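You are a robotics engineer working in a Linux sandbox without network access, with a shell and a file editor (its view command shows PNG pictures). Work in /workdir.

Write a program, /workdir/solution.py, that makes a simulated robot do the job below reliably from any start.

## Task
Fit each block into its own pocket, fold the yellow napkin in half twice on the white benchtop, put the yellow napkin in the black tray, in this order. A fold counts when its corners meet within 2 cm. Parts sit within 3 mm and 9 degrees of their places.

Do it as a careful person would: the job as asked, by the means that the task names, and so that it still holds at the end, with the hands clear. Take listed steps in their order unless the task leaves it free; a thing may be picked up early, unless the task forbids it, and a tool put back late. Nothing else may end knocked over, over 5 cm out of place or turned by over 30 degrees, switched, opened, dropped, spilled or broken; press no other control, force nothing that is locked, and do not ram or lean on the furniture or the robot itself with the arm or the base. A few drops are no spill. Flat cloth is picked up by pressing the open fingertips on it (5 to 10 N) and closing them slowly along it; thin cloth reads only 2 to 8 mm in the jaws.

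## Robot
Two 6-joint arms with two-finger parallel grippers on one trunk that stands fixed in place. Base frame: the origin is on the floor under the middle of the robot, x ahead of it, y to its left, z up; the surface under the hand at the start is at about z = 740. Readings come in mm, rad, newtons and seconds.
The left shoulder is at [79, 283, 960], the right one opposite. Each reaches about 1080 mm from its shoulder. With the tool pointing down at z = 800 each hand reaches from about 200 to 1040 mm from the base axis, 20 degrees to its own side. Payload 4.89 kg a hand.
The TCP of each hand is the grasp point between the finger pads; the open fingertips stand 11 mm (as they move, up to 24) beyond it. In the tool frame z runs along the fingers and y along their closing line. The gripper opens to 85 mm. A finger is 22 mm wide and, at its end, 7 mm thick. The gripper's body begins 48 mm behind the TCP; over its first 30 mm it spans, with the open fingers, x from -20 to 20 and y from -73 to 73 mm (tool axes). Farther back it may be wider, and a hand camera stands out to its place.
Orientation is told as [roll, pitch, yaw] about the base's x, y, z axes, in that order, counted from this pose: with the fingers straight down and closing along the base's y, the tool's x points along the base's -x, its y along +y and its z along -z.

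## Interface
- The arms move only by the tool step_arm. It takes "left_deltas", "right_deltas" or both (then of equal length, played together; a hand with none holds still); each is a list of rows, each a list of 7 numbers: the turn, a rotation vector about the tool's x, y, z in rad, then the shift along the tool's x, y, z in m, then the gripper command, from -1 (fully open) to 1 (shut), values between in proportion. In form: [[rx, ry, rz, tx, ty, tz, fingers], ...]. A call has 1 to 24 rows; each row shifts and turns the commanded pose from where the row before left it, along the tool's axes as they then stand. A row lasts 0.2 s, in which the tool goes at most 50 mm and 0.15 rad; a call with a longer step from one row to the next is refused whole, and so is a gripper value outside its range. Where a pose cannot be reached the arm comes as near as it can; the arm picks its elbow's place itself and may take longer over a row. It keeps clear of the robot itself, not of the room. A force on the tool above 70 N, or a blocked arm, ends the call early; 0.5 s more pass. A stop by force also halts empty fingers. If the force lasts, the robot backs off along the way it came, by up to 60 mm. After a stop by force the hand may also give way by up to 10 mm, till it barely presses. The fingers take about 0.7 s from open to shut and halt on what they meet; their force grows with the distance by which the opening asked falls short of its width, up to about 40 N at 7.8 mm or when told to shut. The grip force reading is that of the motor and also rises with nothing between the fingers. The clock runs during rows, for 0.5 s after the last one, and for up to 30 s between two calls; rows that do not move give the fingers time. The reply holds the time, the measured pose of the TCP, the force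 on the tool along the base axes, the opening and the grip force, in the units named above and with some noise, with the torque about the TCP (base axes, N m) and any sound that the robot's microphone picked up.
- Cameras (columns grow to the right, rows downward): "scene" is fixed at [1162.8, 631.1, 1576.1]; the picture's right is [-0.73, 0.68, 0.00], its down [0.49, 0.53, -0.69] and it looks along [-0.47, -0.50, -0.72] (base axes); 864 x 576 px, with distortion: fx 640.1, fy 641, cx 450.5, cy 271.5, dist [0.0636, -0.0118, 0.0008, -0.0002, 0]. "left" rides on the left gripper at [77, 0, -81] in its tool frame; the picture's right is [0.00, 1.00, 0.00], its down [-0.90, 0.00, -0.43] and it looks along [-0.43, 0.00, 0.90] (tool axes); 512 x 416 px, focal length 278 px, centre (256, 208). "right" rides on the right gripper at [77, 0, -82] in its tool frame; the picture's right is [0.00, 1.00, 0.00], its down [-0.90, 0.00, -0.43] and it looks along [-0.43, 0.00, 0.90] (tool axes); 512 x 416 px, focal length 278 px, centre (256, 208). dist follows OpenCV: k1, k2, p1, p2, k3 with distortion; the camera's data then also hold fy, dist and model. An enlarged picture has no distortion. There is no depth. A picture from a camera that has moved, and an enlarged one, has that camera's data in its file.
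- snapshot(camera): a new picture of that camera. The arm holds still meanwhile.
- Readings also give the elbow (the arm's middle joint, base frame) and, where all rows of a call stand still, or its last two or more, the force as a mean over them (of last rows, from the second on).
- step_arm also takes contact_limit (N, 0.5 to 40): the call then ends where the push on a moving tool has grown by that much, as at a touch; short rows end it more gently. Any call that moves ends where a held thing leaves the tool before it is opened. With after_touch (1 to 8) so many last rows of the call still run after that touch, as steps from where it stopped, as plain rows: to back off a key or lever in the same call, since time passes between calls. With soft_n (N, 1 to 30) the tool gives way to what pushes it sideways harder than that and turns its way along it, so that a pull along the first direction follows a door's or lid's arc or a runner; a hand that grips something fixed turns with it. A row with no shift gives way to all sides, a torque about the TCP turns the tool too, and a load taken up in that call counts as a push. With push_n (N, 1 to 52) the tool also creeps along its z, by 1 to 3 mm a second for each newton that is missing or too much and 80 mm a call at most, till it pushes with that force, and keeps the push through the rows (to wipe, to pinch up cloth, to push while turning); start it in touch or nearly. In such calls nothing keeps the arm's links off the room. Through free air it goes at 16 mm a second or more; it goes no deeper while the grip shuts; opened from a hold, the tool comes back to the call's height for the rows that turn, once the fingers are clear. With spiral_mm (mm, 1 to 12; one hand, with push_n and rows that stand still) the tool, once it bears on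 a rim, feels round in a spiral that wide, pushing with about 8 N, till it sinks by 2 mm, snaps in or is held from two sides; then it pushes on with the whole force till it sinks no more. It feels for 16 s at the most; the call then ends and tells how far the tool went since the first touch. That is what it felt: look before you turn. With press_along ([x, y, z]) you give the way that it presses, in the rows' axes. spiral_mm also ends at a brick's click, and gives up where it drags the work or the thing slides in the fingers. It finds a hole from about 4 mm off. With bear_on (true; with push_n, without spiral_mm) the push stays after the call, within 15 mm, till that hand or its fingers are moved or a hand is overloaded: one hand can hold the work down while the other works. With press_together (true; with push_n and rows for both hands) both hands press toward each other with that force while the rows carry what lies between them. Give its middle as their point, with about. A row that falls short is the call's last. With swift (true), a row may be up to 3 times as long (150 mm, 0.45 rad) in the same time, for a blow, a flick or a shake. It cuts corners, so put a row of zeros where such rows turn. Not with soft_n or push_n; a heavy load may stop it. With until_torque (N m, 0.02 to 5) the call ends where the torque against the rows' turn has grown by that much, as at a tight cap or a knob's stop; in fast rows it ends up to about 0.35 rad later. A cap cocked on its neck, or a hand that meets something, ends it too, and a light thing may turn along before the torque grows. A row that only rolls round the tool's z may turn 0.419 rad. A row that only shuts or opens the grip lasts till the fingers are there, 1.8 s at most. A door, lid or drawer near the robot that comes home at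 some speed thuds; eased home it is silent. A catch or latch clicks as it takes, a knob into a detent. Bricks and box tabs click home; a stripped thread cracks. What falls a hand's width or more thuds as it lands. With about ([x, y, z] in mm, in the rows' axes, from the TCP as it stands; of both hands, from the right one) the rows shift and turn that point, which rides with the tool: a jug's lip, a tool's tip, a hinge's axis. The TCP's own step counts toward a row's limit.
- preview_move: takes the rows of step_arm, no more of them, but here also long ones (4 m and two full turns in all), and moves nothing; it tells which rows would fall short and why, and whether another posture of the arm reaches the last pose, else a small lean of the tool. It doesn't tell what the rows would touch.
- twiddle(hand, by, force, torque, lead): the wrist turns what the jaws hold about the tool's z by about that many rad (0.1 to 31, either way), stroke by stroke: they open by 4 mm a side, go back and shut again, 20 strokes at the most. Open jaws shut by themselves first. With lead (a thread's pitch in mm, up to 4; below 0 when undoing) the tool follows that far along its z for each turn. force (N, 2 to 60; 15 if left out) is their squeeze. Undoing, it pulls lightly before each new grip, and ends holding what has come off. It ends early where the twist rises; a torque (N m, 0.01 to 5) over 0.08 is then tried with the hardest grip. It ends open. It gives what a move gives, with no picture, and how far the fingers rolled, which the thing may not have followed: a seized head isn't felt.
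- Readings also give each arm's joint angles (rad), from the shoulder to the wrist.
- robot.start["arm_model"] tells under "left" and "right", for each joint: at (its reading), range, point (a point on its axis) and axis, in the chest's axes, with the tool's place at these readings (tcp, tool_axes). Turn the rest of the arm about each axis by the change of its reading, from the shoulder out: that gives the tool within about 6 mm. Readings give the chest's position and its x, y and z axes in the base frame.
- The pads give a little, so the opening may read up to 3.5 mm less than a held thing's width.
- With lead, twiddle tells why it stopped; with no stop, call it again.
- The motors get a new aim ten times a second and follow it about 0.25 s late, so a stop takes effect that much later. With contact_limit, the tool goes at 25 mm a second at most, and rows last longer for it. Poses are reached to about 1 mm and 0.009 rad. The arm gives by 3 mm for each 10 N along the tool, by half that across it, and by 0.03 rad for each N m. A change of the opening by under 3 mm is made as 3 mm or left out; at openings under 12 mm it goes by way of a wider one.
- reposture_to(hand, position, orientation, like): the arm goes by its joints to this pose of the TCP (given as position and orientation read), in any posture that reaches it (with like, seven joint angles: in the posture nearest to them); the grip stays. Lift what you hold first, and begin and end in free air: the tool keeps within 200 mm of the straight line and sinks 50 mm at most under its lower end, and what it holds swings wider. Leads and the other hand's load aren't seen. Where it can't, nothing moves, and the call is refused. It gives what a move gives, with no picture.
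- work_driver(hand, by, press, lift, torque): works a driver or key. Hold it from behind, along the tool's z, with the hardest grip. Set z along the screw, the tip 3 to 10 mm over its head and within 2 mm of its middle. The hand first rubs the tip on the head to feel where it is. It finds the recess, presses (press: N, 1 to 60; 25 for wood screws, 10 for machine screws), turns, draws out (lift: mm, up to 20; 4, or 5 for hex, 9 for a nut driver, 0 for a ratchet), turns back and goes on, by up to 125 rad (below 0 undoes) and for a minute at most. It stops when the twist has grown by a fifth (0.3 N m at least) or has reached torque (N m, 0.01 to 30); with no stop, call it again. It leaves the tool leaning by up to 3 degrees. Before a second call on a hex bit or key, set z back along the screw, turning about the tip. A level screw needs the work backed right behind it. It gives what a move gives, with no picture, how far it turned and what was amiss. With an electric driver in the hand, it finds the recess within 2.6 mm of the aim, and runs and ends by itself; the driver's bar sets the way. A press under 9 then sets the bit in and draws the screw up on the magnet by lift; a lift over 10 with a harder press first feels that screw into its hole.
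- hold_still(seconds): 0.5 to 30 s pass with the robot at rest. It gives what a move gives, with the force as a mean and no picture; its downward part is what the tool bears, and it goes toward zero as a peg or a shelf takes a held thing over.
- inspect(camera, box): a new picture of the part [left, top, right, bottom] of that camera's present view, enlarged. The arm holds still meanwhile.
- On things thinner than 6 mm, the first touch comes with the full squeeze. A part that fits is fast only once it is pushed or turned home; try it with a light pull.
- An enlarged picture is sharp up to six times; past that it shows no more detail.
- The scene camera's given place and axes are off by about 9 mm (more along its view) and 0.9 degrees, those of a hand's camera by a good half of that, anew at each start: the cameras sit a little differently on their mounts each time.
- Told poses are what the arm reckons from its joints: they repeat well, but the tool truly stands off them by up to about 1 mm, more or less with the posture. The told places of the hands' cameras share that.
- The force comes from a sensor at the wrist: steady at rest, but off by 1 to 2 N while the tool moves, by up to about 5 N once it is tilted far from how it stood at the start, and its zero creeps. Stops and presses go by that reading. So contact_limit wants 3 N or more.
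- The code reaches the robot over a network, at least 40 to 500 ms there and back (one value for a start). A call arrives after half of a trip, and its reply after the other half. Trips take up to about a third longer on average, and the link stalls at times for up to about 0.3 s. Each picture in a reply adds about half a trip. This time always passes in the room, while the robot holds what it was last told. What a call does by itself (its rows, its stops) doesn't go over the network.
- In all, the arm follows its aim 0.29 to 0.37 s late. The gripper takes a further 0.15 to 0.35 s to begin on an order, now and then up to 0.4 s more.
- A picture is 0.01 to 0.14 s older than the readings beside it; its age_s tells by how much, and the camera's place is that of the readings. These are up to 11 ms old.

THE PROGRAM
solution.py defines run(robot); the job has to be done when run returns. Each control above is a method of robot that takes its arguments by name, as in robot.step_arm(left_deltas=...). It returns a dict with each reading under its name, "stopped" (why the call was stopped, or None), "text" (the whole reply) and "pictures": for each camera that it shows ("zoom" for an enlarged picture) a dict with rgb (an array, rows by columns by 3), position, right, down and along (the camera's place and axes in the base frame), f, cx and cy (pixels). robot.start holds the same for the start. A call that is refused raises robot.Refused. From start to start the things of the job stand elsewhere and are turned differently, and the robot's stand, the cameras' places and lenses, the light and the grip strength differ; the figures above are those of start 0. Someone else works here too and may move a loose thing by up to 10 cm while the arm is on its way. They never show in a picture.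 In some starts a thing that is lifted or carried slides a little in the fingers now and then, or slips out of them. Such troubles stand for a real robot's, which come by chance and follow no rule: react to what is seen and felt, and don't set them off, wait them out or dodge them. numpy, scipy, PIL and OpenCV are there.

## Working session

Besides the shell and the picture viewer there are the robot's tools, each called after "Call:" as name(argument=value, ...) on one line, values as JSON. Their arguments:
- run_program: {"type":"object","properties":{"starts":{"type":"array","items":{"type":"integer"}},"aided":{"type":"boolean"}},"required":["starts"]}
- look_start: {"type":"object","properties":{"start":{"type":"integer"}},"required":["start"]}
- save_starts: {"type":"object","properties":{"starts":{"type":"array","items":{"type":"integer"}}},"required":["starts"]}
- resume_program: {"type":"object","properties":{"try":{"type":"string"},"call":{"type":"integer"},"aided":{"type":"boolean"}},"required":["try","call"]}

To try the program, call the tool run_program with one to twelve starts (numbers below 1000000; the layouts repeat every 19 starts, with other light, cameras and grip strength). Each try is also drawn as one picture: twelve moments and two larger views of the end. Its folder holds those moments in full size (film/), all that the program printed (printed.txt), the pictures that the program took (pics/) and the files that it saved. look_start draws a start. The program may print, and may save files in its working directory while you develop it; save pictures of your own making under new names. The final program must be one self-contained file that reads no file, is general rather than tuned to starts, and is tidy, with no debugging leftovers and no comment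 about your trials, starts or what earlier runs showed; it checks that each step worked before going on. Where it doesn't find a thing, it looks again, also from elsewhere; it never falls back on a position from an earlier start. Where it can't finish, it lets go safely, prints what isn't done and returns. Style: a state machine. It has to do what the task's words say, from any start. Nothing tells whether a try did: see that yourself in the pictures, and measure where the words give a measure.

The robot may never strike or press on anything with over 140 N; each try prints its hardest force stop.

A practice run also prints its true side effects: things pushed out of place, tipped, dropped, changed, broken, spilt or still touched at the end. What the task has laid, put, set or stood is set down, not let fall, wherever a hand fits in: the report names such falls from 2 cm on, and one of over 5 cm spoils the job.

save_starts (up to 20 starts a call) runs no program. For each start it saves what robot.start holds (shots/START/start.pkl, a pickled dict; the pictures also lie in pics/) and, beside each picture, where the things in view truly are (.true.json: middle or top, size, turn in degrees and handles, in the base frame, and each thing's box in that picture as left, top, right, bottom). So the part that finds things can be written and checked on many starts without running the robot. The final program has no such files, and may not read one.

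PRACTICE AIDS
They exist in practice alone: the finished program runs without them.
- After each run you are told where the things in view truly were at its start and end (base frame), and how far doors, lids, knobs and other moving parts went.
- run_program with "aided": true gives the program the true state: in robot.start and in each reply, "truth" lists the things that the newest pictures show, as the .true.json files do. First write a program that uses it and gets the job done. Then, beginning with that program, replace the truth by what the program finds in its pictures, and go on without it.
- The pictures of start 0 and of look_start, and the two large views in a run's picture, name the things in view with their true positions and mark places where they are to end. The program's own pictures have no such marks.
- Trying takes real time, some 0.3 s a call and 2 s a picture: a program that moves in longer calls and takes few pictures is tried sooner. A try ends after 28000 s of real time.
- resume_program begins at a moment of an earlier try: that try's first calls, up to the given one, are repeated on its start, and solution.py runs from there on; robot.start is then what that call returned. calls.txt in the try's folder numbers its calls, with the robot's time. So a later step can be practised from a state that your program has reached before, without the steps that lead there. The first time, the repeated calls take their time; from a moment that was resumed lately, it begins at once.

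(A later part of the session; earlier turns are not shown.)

```bash
cd /workdir; cat src/p1_core.py
```

```text
"""Fit nine blocks into their pockets, fold the napkin twice and lay it in the tray.

Lengths are in mm, angles in rad, and places in the robot's base frame.
"""
from collections import namedtuple
from enum import Enum, auto

import cv2
import numpy as np
from scipy import ndimage
from scipy.optimize import least_squares
from scipy.spatial.transform import Rotation

# ---------------------------------------------------------------- geometry

UP = np.array([0.0, 0.0, 1.0])
FINGERS_DOWN = np.diag([-1.0, 1.0, -1.0])
BENCH_Z = 740.0


class Trouble(Exception):
    """A step did not work out; the text says what was seen or felt."""


def wrap(angle):
    return (angle + np.pi) % (2 * np.pi) - np.pi


def length(v):
    return np.linalg.norm(v, axis=-1)


def unit(v):
    v = np.asarray(v, float)
    return v / np.maximum(length(v), 1e-9)[..., None]


def heading(v):
    return float(np.arctan2(v[1], v[0]))


def towards(angle):
    return np.array([np.cos(angle), np.sin(angle)])


def left_of(v):
    return np.stack([-v[..., 1], v[..., 0]], -1)


def at_height(xy, z):
    xy = np.asarray(xy, float)[..., :2]
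    return np.concatenate([xy, np.full(xy.shape[:-1] + (1,), float(z))], -1)


def turn(yaw=0.0, pitch=0.0, roll=0.0):
    cy, sy, cp, sp, cr, sr = (f(a) for a in (yaw, pitch, roll) for f in (np.cos, np.sin))
    return np.array([[cy * cp, cy * sp * sr - sy * cr, cy * sp * cr + sy * sr],
                     [sy * cp, sy * sp * sr + cy * cr, sy * sp * cr - cy * sr],
                     [-sp, cp * sr, cp * cr]])


def spin(rotvec):
    return cv2.Rodrigues(np.asarray(rotvec, float))[0]


def rotvec_of(axes):
    return Rotation.from_matrix(axes).as_rotvec()


class Frame:
    """A rigid placement: origin p and axes R (as columns)."""

    def __init__(self, p, R=None):
        self.p = np.array(p, float)
        self.R = np.eye(3) if R is None else np.array(R, float)

    def __matmul__(self, other):
        return Frame(self.p + self.R @ other.p, self.R @ other.R)

    def inverse(self):
        return Frame(-self.R.T @ self.p, self.R.T)

    def carry(self, points):
        return np.asarray(points, float) @ self.R.T + self.p

    def local(self, points):
        return (np.asarray(points, float) - self.p) @ self.R

    def shifted(self, by):
        return Frame(self.p + by, self.R)

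    def raised(self, by):
        return self.shifted(by * UP)

    def backed(self, by):
        return self.shifted(-by * self.R[:, 2])

    @property
    def yaw(self):
        return heading(self.R[:, 0])

    @property
    def lean(self):
        return float(np.arccos(np.clip(abs(self.R[2, 2]), 0, 1)))


def tool_pose(p, yaw=0.0, pitch=0.0, roll=0.0):
    return Frame(p, turn(yaw, pitch, roll) @ FINGERS_DOWN)


def tool_angles(pose):
    m = pose.R @ FINGERS_DOWN
    return np.array([np.arctan2(m[1, 0], m[0, 0]), -np.arcsin(np.clip(m[2, 0], -1, 1)),
                     np.arctan2(m[2, 1], m[2, 2])])


def outside_by(polygon, points):
    """Signed distance of points from a convex, anticlockwise polygon (a lower bound outside)."""
    normals = -left_of(unit(np.roll(polygon, -1, 0) - polygon))
    return (points @ normals.T - (polygon * normals).sum(1)).max(-1)


def hull_of(points):
    return cv2.convexHull(np.float32(points))[:, 0].astype(float)


# ---------------------------------------------------------------- cameras

class Picture:
    """An image with its camera; `fix` corrects the told camera place, in the camera's own axes."""

    def __init__(self, data, fix=None):
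        self.rgb = np.asarray(data["rgb"])
        axes = np.column_stack([data["right"], data["down"], data["along"]])
        u, _, vt = np.linalg.svd(axes)
        self.told = Frame(data["position"], u @ vt)
        self.camera = self.told if fix is None else self.told @ fix
        self.f = np.array([data["f"], data.get("fy", data["f"])], float)
        self.centre = np.array([data["cx"], data["cy"]], float) - 0.5
        self.size = np.array(self.rgb.shape[1::-1])
        if np.any(data.get("dist", 0)):
            matrix = np.array([[self.f[0], 0, self.centre[0]], [0, self.f[1], self.centre[1]], [0, 0, 1]])
            self.rgb = cv2.undistort(self.rgb, matrix, np.asarray(data["dist"], float))
        self.hand = np.zeros(self.rgb.shape[:2], bool)
        self.tool = None

    def pixels(self, points, camera=None):
        q = (camera or self.camera).local(points)
        return self.centre + self.f * q[..., :2] / np.maximum(q[..., 2:], 1.0)

    def rays(self, pixels):
        q = (np.asarray(pixels, float) - self.centre) / self.f
        return unit(at_height(q, 1.0) @ self.camera.R.T)

    def on_level(self, pixels, z):
        d = self.rays(pixels)
        return self.camera.p + d * (z - self.camera.p[2]) / np.minimum(d[..., 2:], -1e-3)

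    def scale_at(self, point):
        """Pixels to the mm at a point."""
        return self.f[0] / max(self.camera.local(point)[2], 1.0)

    def shows(self, pixels, margin=2):
        inside = ((pixels >= margin) & (pixels <= self.size - 1 - margin)).all(-1)
        ij = np.clip(np.round(pixels), 0, self.size - 1).astype(int)
        return inside & ~self.hand[ij[..., 1], ij[..., 0]]

    def outline_mask(self, points):
        mask = np.zeros(self.rgb.shape[:2], np.uint8)
        hull = hull_of(np.clip(self.pixels(points), -4000, 4000))
        cv2.fillConvexPoly(mask, np.int32(np.round(hull * 8)), 1, shift=3)
        return mask > 0


def sample(image, pixels):
    """Bilinear samples of an image at an array of (column, row) places."""
    pixels = np.float32(pixels)
    flat = pixels.reshape(-1, 2)
    grid = np.resize(flat, (len(flat) // 1000 + 1, 1000, 2))
    values = cv2.remap(image, grid, None, cv2.INTER_LINEAR, borderMode=cv2.BORDER_REPLICATE)
    return values.reshape((-1,) + image.shape[2:])[:len(flat)].reshape(pixels.shape[:-1] + image.shape[2:])


# ---------------------------------------------------------------- the robot

FULL_OPENING = 85.0
ROW_TURN = 0.14
ROW_SHIFT = 46.0


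def tip_reach(opening):
    """How far the fingertips stand beyond the TCP."""
    return 24.0 - 13.0 * (opening / FULL_OPENING) ** 2


def box_corners(x, y, z):
    return np.array([(a, b, c) for a in x for b in y for c in z], float)


def hand_boxes(opening):
    """Finger pads, finger links, body and camera as (x, y, z) ranges in the tool frame."""
    tip, pad = tip_reach(opening), opening / 2
    boxes = [((-38, 38), (-45, 45), (-150, -60)), ((-20, 20), (-66, 66), (-80, -42)),
             ((55, 105), (-24, 24), (-110, -62)), ((-70, -35), (-30, 30), (-140, -80))]
    for s in (-1, 1):
        boxes.append(((-11, 11), (s * pad, s * (pad + 8)), (tip - 38, tip)))
        boxes.append(((-14, 14), (s * pad, s * (pad + 28)), (-45, tip - 36)))
    return boxes


class Arm:
    """One arm: its reach, its readings and its camera's mount."""

    def __init__(self, name, start):
        model = start["arm_model"][name]
        points = np.array(model["point"], float)
        axes = np.array(model["axis"], float)
        tcp = np.array(model["tcp"], float)
        across = unit(axes[1])

        def in_plane(v):
            return float(length(v - (v @ across) * across))

        self.name = name
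        self.side = 1 if name == "left" else -1
        self.base = np.array(start["chest position"], float) + at_height(points[0], points[1][2])
        self.span = in_plane(points[3] - points[1]) + in_plane(points[4] - points[3])
        self.offset = abs(float((tcp - points[0]) @ across))
        self.wrist = abs(float((points[6] - points[5]) @ axes[5]))
        self.hand_length = abs(float((tcp - points[5]) @ axes[6]))
        self.twist_limit = float(model["range"][6][1])
        self.read(start)
        self.order = self.opening
        self.mount = self.pose.inverse() @ Picture(start["pictures"][name]).told
        self.fix = Frame([0, 0, 0])

    def read(self, reply):
        roll, pitch, yaw = reply[self.name + "_orientation"]
        self.pose = tool_pose(reply[self.name + "_position"], yaw, pitch, roll)
        self.opening = float(reply[self.name + "_gripper_width"])
        self.force = np.array(reply.get(self.name + "_mean force", reply[self.name + "_force"]), float)

    def posture(self, pose):
        """The arm plane's azimuth, the stretch from shoulder to wrist, the last joint's angle
        and the fingers' part across the arm plane."""
        z = pose.R[:, 2]
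        w = pose.p - self.hand_length * z - self.base
        azimuth = heading(w) + self.side * np.arcsin(min(1.0, self.offset / max(np.hypot(w[0], w[1]), 1.0)))
        c, s = np.cos(azimuth), np.sin(azimuth)
        u = unit([-z[2] * c, -z[2] * s, z[0] * c + z[1] * s])
        w = w - self.wrist * u
        twist = np.arctan2(u @ pose.R[:, 1], u @ pose.R[:, 0])
        return azimuth, np.hypot(w[0] * c + w[1] * s, w[2]), -wrap(np.pi - twist), z[1] * c - z[0] * s

    def slack(self, pose):
        """How much farther the arm could stretch; below zero where the pose is out of reach."""
        _, stretch, twist, across = self.posture(pose)
        if abs(twist) > self.twist_limit - 0.04 or abs(across) > 0.9 or stretch < 150:
            return -1000.0
        return self.span - stretch

    def reaches(self, *poses, margin=6.0):
        return all(self.slack(pose) >= margin for pose in poses)

    def angles(self, pose):
        """Yaw, pitch and roll, with the yaw counted so that the wrist never winds past its stop."""
        azimuth, _, twist, _ = self.posture(pose)
        angles = tool_angles(pose)
        angles[0] = azimuth + twist + wrap(angles[0] - azimuth - twist)
        return angles

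    def drawn_in(self, pose):
        """The pose, drawn toward the shoulder as far as it takes to reach it."""
        inward = at_height(unit((self.base - pose.p)[:2]), 0)
        for _ in range(60):
            excess = self.posture(pose)[1] - self.span + 5
            if excess <= 0:
                break
            pose = pose.shifted(inward * max(excess, 1.0))
        return pose

    def between(self, a, b, fractions):
        first, last = self.angles(a), self.angles(b)
        return [self.drawn_in(tool_pose(a.p + (b.p - a.p) * t, *(first + (last - first) * t)))
                for t in fractions]

    def rows_needed(self, a, b, step):
        return max(length(b.p - a.p) / step, length(self.angles(b) - self.angles(a)) / ROW_TURN)

    def row(self, a, b):
        step = a.inverse() @ b
        fingers = np.clip(1 - 2 * self.order / FULL_OPENING, -1, 1)
        return [float(v) for v in (*rotvec_of(step.R), *(step.p / 1000), fingers)]

    def still(self):
        return self.row(self.pose, self.pose)

    def hand_mask(self, picture):
        """Where this hand's own fingers show in its camera's picture."""
        mask = np.zeros(picture.rgb.shape[:2], bool)
        for x, y, z in hand_boxes(self.opening)[4:]:
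            grown = [(min(r) - 1.5, max(r) + 1.5) for r in (x, y, z)]
            mask |= picture.outline_mask(picture.tool.carry(box_corners(*grown)))
        for x, y, z in [((-20, 20), (-75, 75), (-70, -36))]:
            mask |= picture.outline_mask(picture.tool.carry(box_corners(x, y, z)))
        return mask


class Rig:
    """The robot's controls, in terms of poses and pictures."""

    def __init__(self, robot):
        self.robot = robot
        self.left, self.right = self.arms = [Arm(name, robot.start) for name in ("left", "right")]
        self.lens = {name: Picture(data) for name, data in robot.start["pictures"].items()}
        self.reply = robot.start

    def other(self, arm):
        return self.right if arm is self.left else self.left

    def call(self, control, **arguments):
        try:
            reply = getattr(self.robot, control)(**arguments)
        except self.robot.Refused as refusal:
            raise Trouble(f"{control} was refused: {refusal}") from None
        if "left_position" in reply:
            self.reply = reply
            for arm in self.arms:
                arm.read(reply)
        return reply

    def play(self, rows, **options):
        """Play rows for one or both hands; gives the reason of a stop, or None."""
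        for first in range(0, len(next(iter(rows.values()))), 24):
            part = {arm.name + "_deltas": own[first:first + 24] for arm, own in rows.items()}
            reply = self.call("step_arm", **part, **options)
            if reply["stopped"]:
                return reply["stopped"]
        return None

    def plan_rows(self, paths, step):
        """Rows through each hand's way points; the hands pass their way points together."""
        here = {arm: arm.pose for arm in paths}
        rows = {arm: [] for arm in paths}
        steps = np.broadcast_to(step, len(next(iter(paths.values()))))
        for goals, step in zip(zip(*paths.values()), steps):
            legs = dict(zip(paths, goals))
            count = max(1, int(np.ceil(max(a.rows_needed(here[a], g, step) for a, g in legs.items()))))
            for _ in range(30):
                fractions = np.arange(1, count + 1) / count
                poses = {a: [here[a]] + a.between(here[a], g, fractions) for a, g in legs.items()}
                new = {a: [a.row(p, q) for p, q in zip(own, own[1:])] for a, own in poses.items()}
                every = np.vstack(list(new.values()))
                if length(every[:, :3]).max() < 0.149 and length(every[:, 3:6]).max() < 0.0495:
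                    break
                count += 1 + count // 5
            for arm in paths:
                rows[arm] += new[arm]
                here[arm] = poses[arm][-1]
        return rows

    def move(self, paths, step=ROW_SHIFT, rest=0, **options):
        """Move through way points at `step` mm a row; gives the reason of a stop, or None."""
        rows = self.plan_rows(paths, step)
        return self.play({arm: own + [arm.still()] * rest for arm, own in rows.items()}, **options)

    def go(self, paths, step=ROW_SHIFT, rest=0):
        """A move through free air that has to arrive."""
        stop = self.move(paths, step, rest)
        for arm, path in paths.items():
            miss = length(arm.pose.p - arm.drawn_in(path[-1]).p)
            if stop or miss > 20:
                raise Trouble(f"the {arm.name} hand ended {miss:.0f} mm short ({stop or 'out of reach'})")

    def crossing(self, arm, goal, height):
        """Way points that rise to a safe height, cross over and come down on the goal."""
        return [arm.pose.raised(max(0.0, height - arm.pose.p[2])),
                goal.raised(max(0.0, height - goal.p[2])), goal]

    def set_fingers(self, openings, rest=1):
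        for arm, opening in openings.items():
            arm.order = opening
        self.play({arm: [arm.still()] * (1 + rest) for arm in openings})

    def view(self, arm, points=None):
        """A picture from a hand's camera, enlarged on some points if they are given."""
        if points is None:
            data = self.call("snapshot", camera=arm.name)["pictures"][arm.name]
        else:
            box = self.box_round(self.lens[arm.name], arm.pose @ arm.mount @ arm.fix, points)
            data = self.call("inspect", camera=arm.name, box=box)["pictures"]["zoom"]
        picture = Picture(data, arm.fix)
        picture.tool = picture.told @ arm.mount.inverse()
        picture.hand = arm.hand_mask(picture)
        return picture

    def overview(self, points=None):
        """A picture from the fixed camera, enlarged on some points if they are given."""
        if points is None:
            return Picture(self.call("snapshot", camera="scene")["pictures"]["scene"])
        box = self.box_round(self.lens["scene"], self.lens["scene"].camera, points)
        return Picture(self.call("inspect", camera="scene", box=box)["pictures"]["zoom"])

    @staticmethod
    def box_round(lens, camera, points):
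        pixels = np.clip(lens.pixels(points, camera), 0, lens.size)
        low, high = pixels.min(0), pixels.max(0)
        half = lens.size * np.clip(((high - low) / lens.size).max(), 1 / 6, 1) / 2
        middle = np.clip((low + high) / 2, half, lens.size - half)
        return [int(round(v)) for v in (*(middle - half), *(middle + half))]
```

```bash
cd /workdir; cat src/p2_parts.py src/p3_sight.py
```

```text
# ---------------------------------------------------------------- the blocks and their board

BLOCK_HEIGHT = 42.0
BLOCK_CHAMFER = 1.3
BOARD_HALF = 84.0
BOARD_HEIGHT = 20.0
POCKET_PITCH = 56.0
POCKET_DEPTH = 13.0
POCKET_PLAY = 0.75


def ring(a, b, corners, phase=0.0):
    t = phase + np.arange(corners) * 2 * np.pi / corners
    return np.column_stack([a * np.cos(t), b * np.sin(t)])


def quad(bottom, top, half_height):
    return np.array([[bottom, -half_height], [top, half_height], [-top, half_height], [-bottom, -half_height]],
                    float)


def grown(polygon, by):
    normals = -left_of(unit(np.roll(polygon, -1, 0) - polygon))
    before = np.roll(normals, 1, 0)
    return polygon + by * (normals + before) / (1 + (normals * before).sum(1))[:, None]


def prism(polygon, low, high):
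    return np.vstack([at_height(polygon, low), at_height(polygon, high)])


class Shape:
    """A block: its section, its pocket's cell, how many ways it fits, the closing lines (degrees) along
    which the jaws square it up, and its hue (degrees) and least saturation. Its frame is at mid-height."""

    def __init__(self, name, section, cell, ways, lines, colour):
        self.name, self.section, self.ways, self.colour = name, section, ways, colour
        self.cell = POCKET_PITCH * np.array(cell, float)
        self.lines = np.radians([line + flip for line in lines for flip in (0, 180)])
        self.rim = grown(section, POCKET_PLAY) + self.cell
        end = BLOCK_HEIGHT / 2
        self.corners = np.vstack([prism(section, BLOCK_CHAMFER - end, end - BLOCK_CHAMFER),
                                  prism(grown(section, -BLOCK_CHAMFER), -end, end)])

    def seat(self, board, way=0):
        """The block's frame in its pocket; the board's frame is at the middle of its top."""
        return board @ Frame(at_height(self.cell, BLOCK_HEIGHT / 2 - POCKET_DEPTH),
                             turn(2 * np.pi * way / self.ways))

    def rests(self):
        """The block's frames at rest on a level at z = 0: standing, then lying on each kind of side."""
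        frames = [Frame(UP * BLOCK_HEIGHT / 2)]
        count = len(self.section)
        for k in range(count // self.ways):
            a, b = self.section[k], self.section[(k + 1) % count]
            along = unit(b - a)
            if a @ along < 0 < b @ along:
                inward = left_of(along)
                frames.append(Frame(-UP * (a @ inward), [[*along, 0], [0, 0, -1], [*inward, 0]]))
        return frames


SHAPES = [
    Shape("oblong", quad(19, 19, 9), (0, 0), 2, (0, 90), (-95, 0.12)),
    Shape("round", ring(16.5, 16.5, 16), (0, 1), 16, np.arange(11.25, 180, 22.5), (125, 0.12)),
    Shape("oval", ring(20, 12, 16), (0, -1), 2, (90,), (49, 0.25)),
    Shape("half-round", ring(20, 20, 16)[:9] - (0, 9), (1, 0), 1, (90,), (-25, 0.11)),
    Shape("triangular", ring(21, 21, 3, np.pi / 2), (-1, 0), 3, (30, 90, 150), (22, 0.36)),
    Shape("square", quad(14, 14, 14), (-1, 1), 4, (0, 90), (2, 0.27)),
    Shape("hexagonal", ring(18, 18, 6), (1, 1), 6, (30, 90, 150), (-137, 0.14)),
    Shape("pentagonal", ring(18, 18, 5, np.pi / 2), (-1, -1), 5, (18, 54, 90, 126, 162), (180, 0.13)),
    Shape("trapezoid", quad(19, 9, 11), (1, -1), 1, (90,), None),
]
BOARD_OUTLINE = quad(BOARD_HALF, BOARD_HALF, BOARD_HALF)
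BOARD_CORNERS = prism(BOARD_OUTLINE, -BOARD_HEIGHT, 0)


# ---------------------------------------------------------------- colours

def disc(radius):
    size = 2 * max(1, int(round(radius))) + 1
    return cv2.getStructuringElement(cv2.MORPH_ELLIPSE, (size, size))


def morph(mask, operation, radius):
    return cv2.morphologyEx(np.uint8(mask), operation, disc(radius)) > 0


def blobs(mask, least=1):
    """The connected parts of a mask, the largest first."""
    count, labels, stats, _ = cv2.connectedComponentsWithStats(np.uint8(mask), connectivity=4)
    order = sorted(range(1, count), key=lambda k: -stats[k, cv2.CC_STAT_AREA])
    return [labels == k for k in order if stats[k, cv2.CC_STAT_AREA] >= least]


def hue_and_saturation(rgb):
    r, g, b = np.moveaxis(rgb / rgb.sum(-1, keepdims=True), -1, 0)
    x, y = 2 * r - g - b, np.sqrt(3) * (g - b)
    return np.degrees(np.arctan2(y, x)), np.hypot(x, y)


def bench_tint(picture):
    """The white benchtop's colour as this camera shows it, from a picture that is mostly of the bench."""
    pixels = np.stack(np.meshgrid(*(np.arange(0, n, 4) for n in picture.size)), -1)
    places = picture.on_level(pixels, BENCH_Z)
    rgb = picture.rgb[::4, ::4][(length(places[..., :2]) < 1250) & (places[..., 0] > 200)] + 1.0
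    rgb = rgb[rgb.min(1) >= np.percentile(rgb.min(1), 75)]
    return np.median(rgb / rgb.mean(1, keepdims=True), 0)


class Colours:
    """A picture's hue, saturation and brightness, balanced on the white benchtop."""

    def __init__(self, picture, tint):
        smooth = cv2.GaussianBlur(np.float32(picture.rgb), (0, 0), 0.9)
        rgb = smooth / np.float32(tint) + 1.5
        plain = (hue_and_saturation(rgb)[1] < 0.1) & (rgb.min(2) > 0.6 * np.percentile(rgb.min(2), 97))
        if plain.mean() > 0.15:
            own = np.median(rgb[plain], 0)
            rgb = rgb / (own / own.mean())
        self.hue, self.saturation = hue_and_saturation(rgb)
        self.bright = np.float32(rgb.mean(2))
        self.free = ~picture.hand

    def near(self, hue, spread, least):
        return (np.abs((self.hue - hue + 180) % 360 - 180) < spread) & (self.saturation > least) & self.free

    def wood(self):
        return self.near(31, 11, 0.17) & (self.saturation < 0.47)

    def bench(self):
        return (self.saturation < 0.13) & (self.bright > 0.3 * np.percentile(self.bright, 95)) & self.free

    def darker(self, ratio, radius):
        """Grey pixels darker than their surroundings."""
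        size = 2 * int(radius) + 1
        around = cv2.morphologyEx(self.bright, cv2.MORPH_CLOSE, np.ones((size, size), np.uint8))
        return (self.bright < ratio * around) & (self.saturation < 0.16) & self.free

    def of_block(self, shape, radius, leniency=2):
        """Pixels of a block's colour, judged strictly (0) to leniently (2)."""
        if shape.colour is None:
            return self.darker((0.3, 0.48, 0.68)[leniency], radius)
        hue, least = shape.colour
        spread = 10.5 if 0 < hue < 60 else 21
        return self.near(hue, spread, least * (1.3, 1.0, 0.6)[leniency])


# ---------------------------------------------------------------- fitting models to edges

Edges = namedtuple("Edges", "points tangents sided")
Matches = namedtuple("Matches", "points normals targets seen")
Fit = namedtuple("Fit", "frame support error matches")


def freedoms(shifts, turns, axes=np.eye(3)):
    """Expected shifts along, and turns about, some axes; 0 holds one fixed."""
    return np.diag([*shifts, *turns]) @ np.kron(np.eye(2), axes.T)


def on_level(shift, yaw):
    return freedoms((shift, shift, 0), (0, 0, yaw))


def along_edges(loop, spacing, sided, closed=True):
    """Samples along a chain of points; `sided` edges are searched from their right, as seen from above."""
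    points, tangents = [], []
    for a, b in zip(loop, np.roll(loop, -1, 0) if closed else loop[1:]):
        count = max(1, int(length(b - a) / spacing))
        margin = min(0.5, 1.5 / max(length(b - a), 1e-6))
        t = margin + (1 - 2 * margin) * (np.arange(count) + 0.5) / count
        if length(b - a) > 2.5:
            points += list(a + (b - a) * t[:, None])
            tangents += [unit(b - a)] * count
    return Edges(np.reshape(points, (-1, 3)), np.reshape(tangents, (-1, 3)), np.full(len(points), sided))


def joined(parts):
    return Edges(*(np.concatenate(column) for column in zip(*parts)))


BOARD_EDGES = joined([along_edges(at_height(BOARD_OUTLINE[::-1], 0), 4.0, True)]
                     + [along_edges(at_height(shape.rim, 0), 3.0, True) for shape in SHAPES])


def block_edges(picture, shape, frame, inner):
    """A block's outline in a picture, and on request the edges between its end and its sides."""
    order = cv2.convexHull(np.float32(picture.pixels(frame.carry(shape.corners))), clockwise=True,
                           returnPoints=False)[:, 0]
    parts = [along_edges(shape.corners[order], 1.5, False)]
    eye = frame.local(picture.camera.p)
    if inner and abs(eye[2]) > BLOCK_HEIGHT / 2:
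        z = np.sign(eye[2]) * (BLOCK_HEIGHT - BLOCK_CHAMFER) / 2
        loop = grown(shape.section, -BLOCK_CHAMFER / 2)
        for a, b in zip(loop, np.roll(loop, -1, 0)):
            if (eye[:2] - a) @ left_of(unit(b - a)) < -10:
                parts.append(along_edges(at_height([a, b], z), 3.0, False, closed=False))
    return joined(parts)


def match_edges(picture, image, frame, edges, reach, hidden):
    """For each sample of a model's edges, the picture's edge that lies within `reach` mm of it."""
    world = frame.carry(edges.points)
    pixels = picture.pixels(world)
    tangent = unit(picture.pixels(world + edges.tangents @ frame.R.T) - pixels)
    normal = left_of(tangent)
    scale = picture.scale_at(world.mean(0))
    span = max(2.5, reach * scale)
    offsets = np.linspace(span + 1, -span - 1, 2 * int(min(2 * span, 24)) + 5)
    line = pixels[:, None] + offsets[:, None] * normal[:, None]
    seen = picture.shows(pixels, 4) & (sample(hidden, line[:, len(offsets) // 4:-len(offsets) // 4]).max(1) < 0.5)
    width = np.clip(0.6 * scale, 1, 3)
    profile = np.mean([sample(image, line + k * width * tangent[:, None]) for k in (-1, -0.5, 0, 0.5, 1)], 0)
    step = offsets[0] - offsets[1]
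    slope = length(profile[:, 2:] - profile[:, :-2]) / (2 * step)
    slope /= np.sqrt(profile.mean((1, 2)) + 6)[:, None]
    before, middle, after = slope[:, :-2], slope[:, 1:-1], slope[:, 2:]
    offsets = offsets[2:-2]
    peak = (middle >= before) & (middle > after) & (middle > np.maximum(0.22, 0.35 * middle.max(1, keepdims=True)))
    merit = np.where(edges.sided[:, None], 100 + offsets, middle * (1 - 0.5 * (offsets / span) ** 2))
    best = np.where(peak, merit, -1).argmax(1)
    rows = np.arange(len(best))
    a, b, c = before[rows, best], middle[rows, best], after[rows, best]
    found = offsets[best] - step * np.clip(0.5 * (a - c) / np.minimum(a - 2 * b + c, -1e-9), -0.5, 0.5)
    good = seen & peak.any(1)
    return Matches(edges.points[good], normal[good], (pixels + found[:, None] * normal)[good], int(seen.sum()))


def nudged(frame, change):
    return Frame(frame.p + change[:3], spin(change[3:]) @ frame.R)


def edge_gaps(picture, frame, matches, camera=None):
    """How far, in mm, the matched edges lie from the model's."""
    gaps = ((picture.pixels(frame.carry(matches.points), camera) - matches.targets) * matches.normals).sum(1)
    return gaps / picture.scale_at(frame.p)


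def fit_edges(picture, frame, edges_at, doubt, reaches, hidden=None):
    """Move a model till its edges lie on the picture's. Each row of `doubt` is a way in which its frame
    may be off, by the amount expected. Gives the frame, the share of edges found and the error left."""
    image = cv2.GaussianBlur(np.float32(picture.rgb), (0, 0), 0.8)
    hidden = np.float32(picture.hand if hidden is None else picture.hand | hidden)
    basis = doubt[length(doubt) > 0]
    change = np.zeros(len(basis))
    floor = max(0.25, 0.45 / picture.scale_at(frame.p))
    for reach in reaches:
        now = nudged(frame, change @ basis)
        matches = match_edges(picture, image, now, edges_at(now), reach, hidden)
        if len(matches.points) < 12:
            return Fit(frame, 0.0, np.inf, matches)
        for tolerance in np.maximum(floor, reach * np.array([0.6, 0.35, 0.2, 0.2])):
            gaps, *others = (edge_gaps(picture, nudged(frame, (change + d) @ basis), matches)
                             for d in [0, *np.eye(len(basis)) * 0.01])
            slopes = (np.array(others) - gaps) / 0.01
            weighted = slopes / (1 + (gaps / tolerance) ** 2) ** 2
            information = weighted @ slopes.T + np.eye(len(basis))
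            change -= np.linalg.solve(information, weighted @ gaps + change)
    frame = nudged(frame, change @ basis)
    support = (np.abs(edge_gaps(picture, frame, matches)) < 2 * floor).sum() / matches.seen
    spread = basis.T @ np.linalg.inv(information) @ basis
    return Fit(frame, float(support), float(np.sqrt(np.trace(spread[:2, :2]))), matches)


def fit_block(picture, shape, frame, doubt, reaches=(3, 1.5, 0.8), hidden=None, inner=False):
    return fit_edges(picture, frame, lambda now: block_edges(picture, shape, now, inner), doubt, reaches, hidden)


def blocks_mask(picture, blocks):
    """Where blocks, given as {shape: frame}, show in a picture."""
    mask = np.zeros(picture.rgb.shape[:2], bool)
    for shape, frame in blocks.items():
        if picture.camera.local(frame.p)[2] > 40:
            mask |= picture.outline_mask(frame.carry(shape.corners * 1.06))
    return mask


def fit_board(picture, board, blocks, doubt=on_level(4, 0.05), reaches=(4, 2.5, 1.5, 1)):
    return fit_edges(picture, board, lambda now: BOARD_EDGES, doubt, reaches, blocks_mask(picture, blocks))


def camera_fix(sightings, board):
    """The correction of a hand camera's told place that makes several views of the board agree."""
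    def frames(x):
        return nudged(Frame([0, 0, 0]), x[:6]), nudged(board, np.array([x[6], x[7], 0, 0, 0, x[8]]))

    def gaps(x):
        fix, moved = frames(x)
        each = [edge_gaps(picture, moved, matches, picture.told @ fix) for picture, matches in sightings]
        return np.concatenate([*each, x[:3] / 8, x[3:6] / 0.015])

    result = least_squares(gaps, np.zeros(9), loss="soft_l1", f_scale=0.4, x_scale=[1, 1, 1, *[0.004] * 3, 1, 1, 0.01])
    return (*frames(result.x), float(np.median(np.abs(result.fun))))


# ---------------------------------------------------------------- finding the board and the blocks

class Plan:
    """A grid on the bench, seen from above: rows run along x and columns along y."""

    def __init__(self, low, high, cell):
        self.low, self.cell = np.array(low, float), cell
        self.places = np.stack(np.meshgrid(*(np.arange(a, b, cell) for a, b in zip(low, high)), indexing="ij"), -1)

    def draw(self, picture, image, z=BENCH_Z):
        pixels = picture.pixels(at_height(self.places, z))
        values = cv2.remap(np.float32(image), np.float32(pixels), None, cv2.INTER_LINEAR)
        return values * picture.shows(pixels, 0).reshape(values.shape[:2] + (1,) * (values.ndim - 2))

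    def index(self, places):
        """(column, row) of places."""
        return ((np.asarray(places, float)[..., :2] - self.low) / self.cell)[..., ::-1]

    def place(self, indices):
        return self.low + self.cell * np.asarray(indices, float)[..., ::-1]

    def read(self, values, places):
        return sample(np.float32(values), self.index(places))

    def fill(self, polygon):
        mask = np.zeros(self.places.shape[:2], np.uint8)
        return cv2.fillPoly(mask, [np.int32(np.round(self.index(polygon) * 8))], 1, shift=3) > 0

    def room(self, free):
        """Each cell's distance from the nearest one that is not free."""
        return cv2.distanceTransform(np.pad(np.uint8(free), 1), cv2.DIST_L2, 5)[1:-1, 1:-1] * self.cell


WORKSPACE = Plan((150, -750), (1200, 750), 4.0)


def spot_board(picture, colours):
    """The board's rough frame, from the grid of its nine colours in wood; None if it isn't in view."""
    top = BENCH_Z + BOARD_HEIGHT

    def layer(mask, blur):
        return np.pad(cv2.GaussianBlur(WORKSPACE.draw(picture, mask, top), (0, 0), blur), 32)

    wood = layer(colours.wood(), 1.0)
    radius = 30 * picture.scale_at(picture.on_level(picture.size / 2, top))
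    marks = [(layer(colours.of_block(s, radius), 1.5), s.cell, 1.0) for s in SHAPES]
    marks += [(wood, (x, y), 0.3) for x in (-77, -28, 28, 77) for y in (-77, -28, 28, 77)]
    marks += [(wood, p, -0.2) for a in (-60, 0, 60) for b in (-93, 93) for p in ((a, b), (b, a))]
    rows, columns = WORKSPACE.places.shape[:2]
    best = (5.0, None)
    for yaw in np.radians(np.arange(0, 360, 4)):
        score = np.zeros((rows, columns), np.float32)
        for values, place, weight in marks:
            i, j = np.round(turn(yaw)[:2, :2] @ place / WORKSPACE.cell).astype(int) + 32
            score += weight * values[i:i + rows, j:j + columns]
        if score.max() > best[0]:
            place = WORKSPACE.places.reshape(-1, 2)[score.argmax()]
            best = (score.max(), Frame(at_height(place, top), turn(yaw)))
    return best[1]


def block_blobs(picture, colours, shape, board):
    """Patches of a block's colour and about its size, other than its empty pocket."""
    scale = picture.scale_at(picture.on_level(picture.size * (0.5, 0.35), BENCH_Z + 30))
    pocket = picture.outline_mask(board.carry(at_height(grown(shape.rim, 1.5), 0)))
    found = []
    for leniency in (1, 0, 2):
        mask = morph(colours.of_block(shape, 36 * scale, leniency), cv2.MORPH_OPEN, 1.5 * scale)
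        for blob in blobs(mask, 120 * scale ** 2)[:30]:
            middle = picture.on_level(np.argwhere(blob).mean(0)[::-1], BENCH_Z + 25)
            area = blob.sum() / picture.scale_at(middle) ** 2
            fresh = all((blob & other).sum() < 0.85 * (blob | other).sum() for other, _ in found)
            if fresh and 200 < area < 4500 and (blob & pocket).sum() < 0.8 * blob.sum() and length(middle[:2]) < 1300:
                found.append((blob, middle))
    return found


def rests_like(picture, shape, blob, level, rests):
    """Resting frames whose outline covers a patch, with their overlaps, the best first."""
    cells = np.argwhere(blob)[:, ::-1]
    shrink = min(1.0, 40 / np.sqrt(len(cells)))
    middle = cells.mean(0)
    patch = cv2.warpAffine(np.float32(blob), np.c_[np.eye(2) * shrink, 60 - middle * shrink], (120, 120))
    scored = []
    for rest in rests:
        period = 360 / shape.ways if rest.lean < 0.1 else 360
        place = at_height(picture.on_level(middle, level + rest.p[2]), level)
        for yaw in np.radians(np.arange(0, period, 8 if rest.lean < 0.1 else 12)):
            frame = Frame(place, turn(yaw)) @ rest
            moments = cv2.moments(np.float32(hull_of(picture.pixels(frame.carry(shape.corners)))))
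            centroid = np.array([moments["m10"], moments["m01"]]) / moments["m00"]
            frame = frame.shifted(picture.on_level(middle, frame.p[2]) - picture.on_level(centroid, frame.p[2]))
            outline = (hull_of(picture.pixels(frame.carry(shape.corners))) - middle) * shrink + 60
            drawn = cv2.fillConvexPoly(np.zeros((120, 120), np.uint8), np.int32(outline * 8), 1, shift=3)
            both = float((patch * drawn).sum())
            scored.append((both / (patch.sum() + drawn.sum() - both), frame))
    return sorted(scored, key=lambda entry: -entry[0])


def find_block(picture, colours, shape, board, near, within, others):
    """The best fit of a block within some distance of a place, or None. It may stand or lie, on the
    bench or on the board."""
    hidden = blocks_mask(picture, {s: f for s, f in others.items()
                                   if length(f.p - picture.camera.p) < length(near - picture.camera.p)})
    patches = [(b, m) for b, m in block_blobs(picture, colours, shape, board) if length((m - near)[:2]) < within]
    own = colours.of_block(shape, 36 * picture.scale_at(near))
    best = (0.45, None)
    for rests in (shape.rests()[:1], shape.rests()[1:]):
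        for blob, middle in patches[:8]:
            on_board = np.abs(board.local(middle)[:2]).max() < BOARD_HALF
            guesses = rests_like(picture, shape, blob, BENCH_Z + BOARD_HEIGHT * on_board, rests)
            tried = []
            for overlap, frame in guesses:
                if overlap < max(0.4, guesses[0][0] - 0.1) or len(tried) == 4:
                    break
                if all(length(rotvec_of(frame.R @ other.R.T)) > 0.3 for other in tried):
                    tried.append(frame)
                    fit = fit_block(picture, shape, frame, on_level(4, 0.3), (5, 3, 1.5, 0.8), hidden)
                    inside = picture.outline_mask(fit.frame.carry(shape.corners)) & ~hidden & ~picture.hand
                    merit = fit.support * min(1.0, own[inside].mean() / 0.5) if inside.any() else 0.0
                    if merit > best[0] and fit.error < 1.0:
                        best = (merit, fit._replace(support=merit))
        if best[0] > 0.8:
            break
    return best[1]
```

```bash
cd /workdir; cat src/p4_grips.py; for f in hooks common show e3 t6 t7 t9 moves; do echo "#### $f"; cat dev/$f.py; done
```

```text
# ---------------------------------------------------------------- choosing a grip on a block

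Grip = namedtuple("Grip", "hold width opening goal cost")
PITCHES = np.radians([0, 10, -10, 20, -20, 30, -26, 38, -31, 45])
HOVER = 5.0
LOOK_BACK = 80.0


def surface_points(section, low, high, spacing=5.0):
    """Points on the sides and the top of a prism."""
    edge = np.vstack([np.linspace(a, b, int(length(b - a) / spacing) + 1, endpoint=False)
                      for a, b in zip(section, np.roll(section, -1, 0))])
    middle = section.mean(0)
    rings = int(length(edge - middle).min() / (2 * spacing)) + 1
    top = [at_height(middle + (edge - middle) * k / rings, high) for k in range(rings)]
    return np.vstack(top + [at_height(edge, z) for z in np.linspace(low, high, 4)])


BLOCK_POINTS = {s: surface_points(s.section, -BLOCK_HEIGHT / 2, BLOCK_HEIGHT / 2) for s in SHAPES}
BOARD_POINTS = surface_points(BOARD_OUTLINE, -BOARD_HEIGHT, 0, 6.0)


def hand_room(pose, opening, points):
    """The least distance of the hand from the benchtop and from some points."""
    boxes = np.sort(np.array(hand_boxes(opening), float), axis=2)
    middle, half = boxes.mean(2), (boxes[..., 1] - boxes[..., 0]) / 2
    room = (pose.carry(middle)[:, 2] - half @ np.abs(pose.R[2])).min() - BENCH_Z
    near = points[length(points - pose.p) < 190]
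    if len(near):
        beyond = np.abs(pose.local(near)[:, None] - middle) - half
        room = min(room, (length(np.maximum(beyond, 0)) + np.minimum(beyond.max(2), 0)).min())
    return room


def upright_holds(shape):
    """Tool frames in a standing block's frame, each with the width held and a cost."""
    for line in shape.lines:
        across = shape.section @ towards(line)
        along = shape.section @ left_of(towards(line))
        touching = along[(across > across.max() - 0.5) | (across < across.min() + 0.5)]
        middle = towards(line) * (across.max() + across.min()) / 2
        middle = middle + left_of(towards(line)) * (touching.max() + touching.min()) / 2
        width = float(np.ptp(across))
        for pitch in PITCHES:
            depth = 10.0 if abs(pitch) < 0.4 else 8.0
            pads = tool_pose(at_height(middle, BLOCK_HEIGHT / 2 - depth), line - np.pi / 2, pitch)
            yield pads.backed(tip_reach(width) - 10), width, np.degrees(abs(pitch))


def choose_grip(arm, holds, block, goals, around_block, around_goal):
    """The cheapest hold with which the arm can take a block and set it at one of the goals."""
    best = None
    for hold, width, cost in sorted(holds, key=lambda entry: entry[2]):
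        if best and cost >= best.cost:
            break
        pick = block @ hold
        if not arm.reaches(pick, pick.backed(LOOK_BACK), pick.raised(55)):
            continue
        rooms = {opening: min(hand_room(pick.backed(b), opening, around_block) for b in (0, 12, 25))
                 for opening in (width + 18, width + 12, width + 8)}
        opening = max(rooms, key=lambda o: min(rooms[o], 5) + 0.4 * o)
        if rooms[opening] < 0.5:
            continue
        for goal in goals:
            place = goal @ hold
            if not arm.reaches(place, place.raised(45)):
                continue
            swing = abs(arm.angles(place)[0] - arm.angles(pick)[0]) + abs(arm.angles(pick)[0] - arm.angles(arm.pose)[0])
            total = (cost + 3 * swing + 6 * max(0, 5 - rooms[opening]) + (width + 18 - opening)
                     + max(0, 30 - min(arm.slack(place), arm.slack(pick))) / 2
                     + 15 * max(0, max(abs(arm.posture(p)[2]) for p in (pick, place)) - 2.5))
            if best and total >= best.cost:
                continue
            room = hand_room(place, width + 7, around_goal)
            total += 4 * max(0, 4 - room)
            if room >= 0.5 and not (best and total >= best.cost):
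                best = Grip(hold, width, opening, goal, total)
    return best


#### hooks
# ---- dev hooks
import pickle as _pk, time as _time, os as _os
_LOG=open('log.txt','w'); _T0=_time.time(); _N=[0]; _TRUTH={}; _NOW=[0.0]
def log(*a):
    print('[%d %.0fs/%.0f]'%(_N[0],_NOW[0],_time.time()-_T0),*[np.round(x,2).tolist() if isinstance(x,(np.ndarray,float,np.floating)) else x for x in a],file=_LOG,flush=True)
def _note(r):
    for t in r.get('truth',[]) or []: _TRUTH[t['name']]=t
_call=Rig.call
def _logged(self,control,**kw):
    _N[0]+=1
    r=_call(self,control,**kw); _note(r); _NOW[0]=r.get('t') or _NOW[0]
    if control not in('snapshot','inspect'):
        arms=[a for a in self.arms if a.name+'_deltas' in kw]
        extra=[l for l in r['text'].split('\n') if not l.startswith(('t:','left_','right_','chest','left joints','right joints'))]
        log(' ',control,max([len(v) for k,v in kw.items() if k.endswith('deltas')]+[0]),{k:v for k,v in kw.items() if not k.endswith('deltas')} or '',
            *['%s p%s a%s f%s w%.1f'%(a.name[0],a.pose.p.tolist(),tool_angles(a.pose).round(3).tolist(),a.force.round(1).tolist(),a.opening) for a in arms],*[e[:200] for e in extra])
    else:
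        name=list(r['pictures'])[0]; d=dict(r['pictures'][name]); 
        d['rgb']=cv2.imencode('.png',d['rgb'])[1]
        _os.makedirs('k',exist_ok=True)
        _pk.dump(dict(data=d,camera=kw['camera'],truth=r.get('truth'),reply={k:v for k,v in self.reply.items() if k not in('pictures','text','truth')},
                      fix={a.name:(a.fix.p,a.fix.R) for a in self.arms},mount={a.name:(a.mount.p,a.mount.R) for a in self.arms},tag=_TAG[0]),open('k/%03d.pkl'%_N[0],'wb'))
        log('  pic',kw['camera'],_TAG[0])
    return r
_TAG=['']
Rig.call=_logged
_init=Rig.__init__
def _init2(self,robot):
    _init(self,robot); _note(robot.start); log('begin',_time.strftime('%H:%M:%S'))
Rig.__init__=_init2
#### common
import json,pickle,glob,sys,os,time
for _f in sorted(glob.glob('/workdir/src/p*.py')): exec(compile(open(_f).read(),_f,'exec'))
def start(i):
    T={}
    for c in ['left','right','scene']:
        for t in json.load(open(f'/workdir/shots/{i}/pics/000_{c}.true.json'))['things']: T[t['name']]=t
    return pickle.load(open(f'/workdir/shots/{i}/start.pkl','rb')),T
def tblock(sh,t):
    R=turn(np.radians(t['yaw'])); c=(sh.section.max(0)+sh.section.min(0))/2
    return Frame(np.array(t['centre'])-R@at_height(c,0),R)
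def tboard(t): return Frame(at_height(t['centre'],760),turn(np.radians(t['yaw'])))
_S0=start(0)[0]
def kpic(f,fix=None):
    k=pickle.load(open(f,'rb')); d=k['data']; d['rgb']=cv2.imdecode(d['rgb'],1); k['T']={t['name']:t for t in k['truth'] or []}
    if k['camera']=='scene': return Picture(d),k
    arm=Arm(k['camera'],_S0); arm.read(k['reply']); arm.mount=Frame(*k['mount'][arm.name]); arm.fix=fix or Frame(*k['fix'][arm.name])
    p=Picture(d,arm.fix); p.tool=p.told@arm.mount.inverse(); p.hand=arm.hand_mask(p); k['arm']=arm
    return p,k
def sheet(ims,cols,out='/workdir/v/a.png',w=512):
    h=int(w*ims[0].shape[0]/ims[0].shape[1])
    ims=[cv2.resize(np.ascontiguousarray(i[...,::-1]),(w,h),interpolation=cv2.INTER_AREA) for i in ims]
    while len(ims)%cols: ims.append(ims[0]*0)
    cv2.imwrite(out,np.vstack([np.hstack(ims[i:i+cols]) for i in range(0,len(ims),cols)]))
def text(im,s,y=16): cv2.putText(im,s,(4,y),0,.5,(0,255,0),1); return im
#### show
import sys,pickle,glob,numpy as np,cv2
def load(f):
    k=pickle.load(open(f,'rb')); k['data']['rgb']=cv2.imdecode(k['data']['rgb'],1); return k
def sheet(ims,cols,out='v/a.png',w=512):
    ims=[cv2.resize(i,(w,int(w*416/512)),interpolation=cv2.INTER_AREA) for i in ims]
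    while len(ims)%cols: ims.append(ims[0]*0)
    cv2.imwrite(out,np.vstack([np.hstack(ims[i:i+cols]) for i in range(0,len(ims),cols)]))
if __name__=='__main__':
    # show.py cols width dir:tagprefix or dir:nums
    cols,w=int(sys.argv[1]),int(sys.argv[2]); ims=[]
    for a in sys.argv[3:]:
        d,sel=a.split(':')
        for f in sorted(glob.glob(f'runs/{d}/k/*.pkl')):
            k=load(f); n=int(f.split('/')[-1][:-4])
            if (sel[0].isdigit() and str(n) in sel.split(',')) or (not sel[0].isdigit() and k['tag'].startswith(sel) and k['camera']!='scene'):
                im=k['data']['rgb'][...,::-1].copy(); cv2.putText(im,f"{d[-2:]} {n} {k['tag']}",(4,16),0,.55,(0,255,0),1); ims.append(im)
    sheet(ims,cols,w=w)
#### e3
def tframe(t,dz=0):
    return Frame(np.array(t['centre'])+[0,0,dz],turn(np.radians(t['yaw'])))
def run(robot):
    rig=Rig(robot); L,R=rig.arms
    rig.go({L:[tool_pose([560,150,1000])],R:[tool_pose([420,-250,900],np.pi/2,-0.7)]})
    rig.view(R)
    rig.view(R,L.pose.carry(box_corners((-90,120),(-70,70),(-170,30))))
    rig.go({R:[tool_pose([450,-430,1050])]})
    rig.overview()
    B=tframe(_TRUTH['block board'],10)
    for p in [(B.p[0]-200,B.p[1]+150,1100),(B.p[0]-200,B.p[1]-100,1100)]:
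        rig.go({L:[tool_pose(p)]},rest=1); _TAG[0]='survey'; rig.view(L)
    for yaw,back in [(0,170),(1.5,170),(-1.5,170),(0,260)]:
        pose=tool_pose(B.p,yaw+L.posture(tool_pose(B.p))[0]).backed(back)
        rig.go({L:[pose]},rest=1); _TAG[0]='calib'; rig.view(L,B.carry(BOARD_CORNERS*1.15))
    done=[]
    for sh in SHAPES:
        rig.overview()
        P={s:tframe(_TRUTH[s.name+' block']) for s in SHAPES}; B=tframe(_TRUTH['block board'],10)
        pts=np.vstack([B.carry(BOARD_POINTS)]+[P[s].carry(BLOCK_POINTS[s]) for s in SHAPES if s is not sh])
        g=choose_grip(L,list(upright_holds(sh)),P[sh],[sh.seat(B,w) for w in range(sh.ways)],pts,pts)
        if g is None: log('no grip',sh.name); continue
        log('GRIP',sh.name,g.width,g.opening,g.cost,tool_angles(g.hold))
        pick=P[sh]@g.hold; L.order=g.opening
        rig.go({L:rig.crossing(L,pick.backed(LOOK_BACK),850)},rest=1)
        _TAG[0]='look '+sh.name; rig.view(L,P[sh].carry(sh.corners*1.8))
        P[sh]=tframe(_TRUTH[sh.name+' block']); pick=P[sh]@g.hold
        rig.go({L:[pick.backed(25),pick]},step=(40,12),rest=1)
        rig.set_fingers({L:0})
        hold=P[sh].inverse()@L.pose
        rig.go({L:[L.pose.raised(55)]},step=25)
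        _TAG[0]='held '+sh.name; rig.view(L,(L.pose@hold.inverse()).carry(sh.corners*1.4))
        place=g.goal@hold
        rig.go({L:rig.crossing(L,place.raised(POCKET_DEPTH+HOVER),L.pose.p[2])},rest=1)
        _TAG[0]='hover '+sh.name; rig.view(L,(L.pose@hold.inverse()).carry(sh.corners*1.4)); log(_TRUTH[sh.name+' block'],'goal',g.goal.p,np.degrees(g.goal.yaw))
        rig.view(L,B.carry(BOARD_CORNERS))
        stop=rig.move({L:[place.raised(-6)]},step=2.5,contact_limit=4)
        left=L.pose.p[2]-place.p[2]; log('LEFT',left)
        if left>6:
            r=rig.call('step_arm',left_deltas=[L.still()]*3,push_n=10,spiral_mm=3,press_along=(-L.pose.R[2]).tolist())
            log('SPIRAL',L.pose.p-place.p)
        rig.set_fingers({L:g.width+7})
        rig.go({L:[L.pose.raised(60)]},step=25)
        _TAG[0]='after '+sh.name; rig.view(L,B.carry(BOARD_CORNERS)); log('END',_TRUTH[sh.name+' block'],_TRUTH['block board'])
    log('end',_time.strftime('%H:%M:%S'))
#### t6
exec(open('dev/common.py').read())
FIX={}
for d in sorted(glob.glob('runs/004_start*')):
    s,T=start(int(d.split('start')[1])); tint=bench_tint(Picture(s['pictures']['left']))
    fs=sorted(glob.glob(d+'/k/*.pkl')); S=[]; print(d,tint.round(2))
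    for f in fs[:12]:
        p,k=kpic(f)
        if k['tag'] not in('survey','calib') or k['camera']!='left': continue
        B=tboard(k['T']['block board']); t=time.time()
        b=spot_board(p,Colours(p,tint))
        if b is None: print('  none',f); continue
        t1=time.time()
        fit=fit_board(p,b,{},freedoms((5,5,5),(.01,.01,.06)),(6,4,2.5,1.5,1))
        if fit.support>0.5: S.append((p,fit.matches))
    t=time.time()
    fix,b,res=camera_fix(S,B)
    print('  fix',fix.p.round(2),np.degrees(rotvec_of(fix.R)).round(2),(b.p-B.p).round(2),round(np.degrees(wrap(b.yaw-B.yaw)),2),round(res,3),round(time.time()-t,2))
    FIX[d]=(fix.p,fix.R,tint)
pickle.dump(FIX,open('v/fix.pkl','wb'))
#### t7
exec(open('dev/common.py').read())
FIX=pickle.load(open('v/fix.pkl','rb'))
tag=sys.argv[1]
for d in sorted(glob.glob('runs/004_start*')):
    fp,fR,tint=FIX[d]; fix=Frame(fp,fR); print(d[-7:],end=' ')
    for f in sorted(glob.glob(d+'/k/*.pkl')):
        p,k=kpic(f,fix)
        if not k['tag'].startswith(tag) or k['camera']!='left': continue
        if 'block board' in k['T']: B=tboard(k['T']['block board'])
        else: B=tboard(start(int(d.split('start')[1]))[1]['block board'])
        C=Colours(p,tint)
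        for sh in SHAPES:
            if tag=='look' and k['tag']!='look '+sh.name or sh.name+' block' not in k['T']: continue
            P=tblock(sh,k['T'][sh.name+' block']); t=time.time()
            if not p.shows(p.pixels(P.p),10): continue
            r=find_block(p,C,sh,B,P.p,60 if tag=='look' else 2000,{})
            if r is None: print(f'[{sh.name[:4]} NONE {f[-7:-4]}]',end=' '); continue
            e=r.frame.p-P.p; per=2*np.pi/sh.ways
            print('[%s %.1f,%.1f y%.0f s%.2f%s]'%(sh.name[:4],e[0],e[1],np.degrees((r.frame.yaw-P.yaw+per/2)%per-per/2),r.support,' LYING' if r.frame.lean>.1 else ''),end=' ')
        if tag!='look': print()
    print()
#### t9
exec(open('dev/common.py').read())
FIX=pickle.load(open('v/fix.pkl','rb')); ims=[]; rng=np.random.default_rng(0)
def overlay(p,fit):
    im=np.uint8(np.clip(p.rgb*2.0,0,255)); m=fit.matches
    if len(m.points):
      g=edge_gaps(p,fit.frame,m)
      for q,e in zip(p.pixels(fit.frame.carry(m.points)),g): cv2.circle(im,tuple(np.int32(q)),1,(0,255,0) if abs(e)<.5 else (255,0,0),-1)
    return im
for d in sorted(glob.glob('runs/004_start*')):
    fp,fR,tint=FIX[d]; fix=Frame(fp,fR); print(d[-7:]); seen=set(); ref={}
    for f in sorted(glob.glob(d+'/k/*.pkl')):
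        p,k=kpic(f,fix)
        if k['camera']!='left' or ' ' not in k['tag']: continue
        kind,name=k['tag'].split(); sh=[s for s in SHAPES if s.name==name][0]
        if name+' block' not in k['T']: continue
        t=k['T'][name+' block']; P=tblock(sh,t)
        if kind=='look':
            r=fit_block(p,sh,nudged(P,np.array([1.5,-1.5,0,0,0,.05])),on_level(3,.1),(4,2,1)); print('  ',name[:4],'look',(r.frame.p-P.p).round(1)[:2],'%.2f'%r.support,end=' ')
        elif kind in('held','hover') and k['tag'] not in seen and k['arm'].opening>5:
            seen.add(k['tag'])
            Q=nudged(P,np.r_[p.tool.R@[1.5,0,1.5],p.tool.R@[0,.04,0]])
            r=fit_block(p,sh,Q,freedoms((3,.5,3),(.01,.08,.02),p.tool.R),(4,2,1,.8),inner=True)
            print(kind,(p.tool.R.T@(r.frame.p-P.p)).round(1),np.degrees(p.tool.R.T@rotvec_of(r.frame.R@P.R.T)).round(0),'t',t['tilt'],'%.2f'%r.support,end=' ')
            if d.endswith(sys.argv[1]): ims.append(overlay(p,r))
        elif kind=='hover' and 'block board' in k['T']:
            B=tboard(k['T']['block board']); bl={s:tblock(s,k['T'][s.name+' block']) for s in SHAPES if s.name+' block' in k['T']}
            r=fit_board(p,nudged(B,np.array([2,-1,0,0,0,.01])),bl); print('B',(r.frame.p-B.p).round(1)[:2],'%.2f e%.2f'%(r.support,r.error),end=' ')
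        elif kind=='after':
            r=fit_block(p,sh,P,freedoms((2,2,4),(.03,.03,.05)),inner=True); print('after',(r.frame.p-P.p).round(1),'%.0f %.2f'%(np.degrees(r.frame.lean),r.support))
sheet(ims,6,w=300)
#### moves
import sys,pickle,glob,numpy as np
for d in sys.argv[1:]:
    last={}
    print(d)
    for f in sorted(glob.glob(d+'/k/*.pkl')):
        k=pickle.load(open(f,'rb'))
        for t in k['truth'] or []:
            if 'centre' not in t: continue
            n=t['name']; c=np.array(t['centre'])
            if n in last and np.linalg.norm(c-last[n][0])>8 and abs(c[2]-last[n][0][2])<2 and c[2]<765: print('  ',n,last[n],'->',c,f[-7:],k['tag'],k['reply']['t'])
            last[n]=(c,f[-7:],k['tag'],k['reply']['t'])
```

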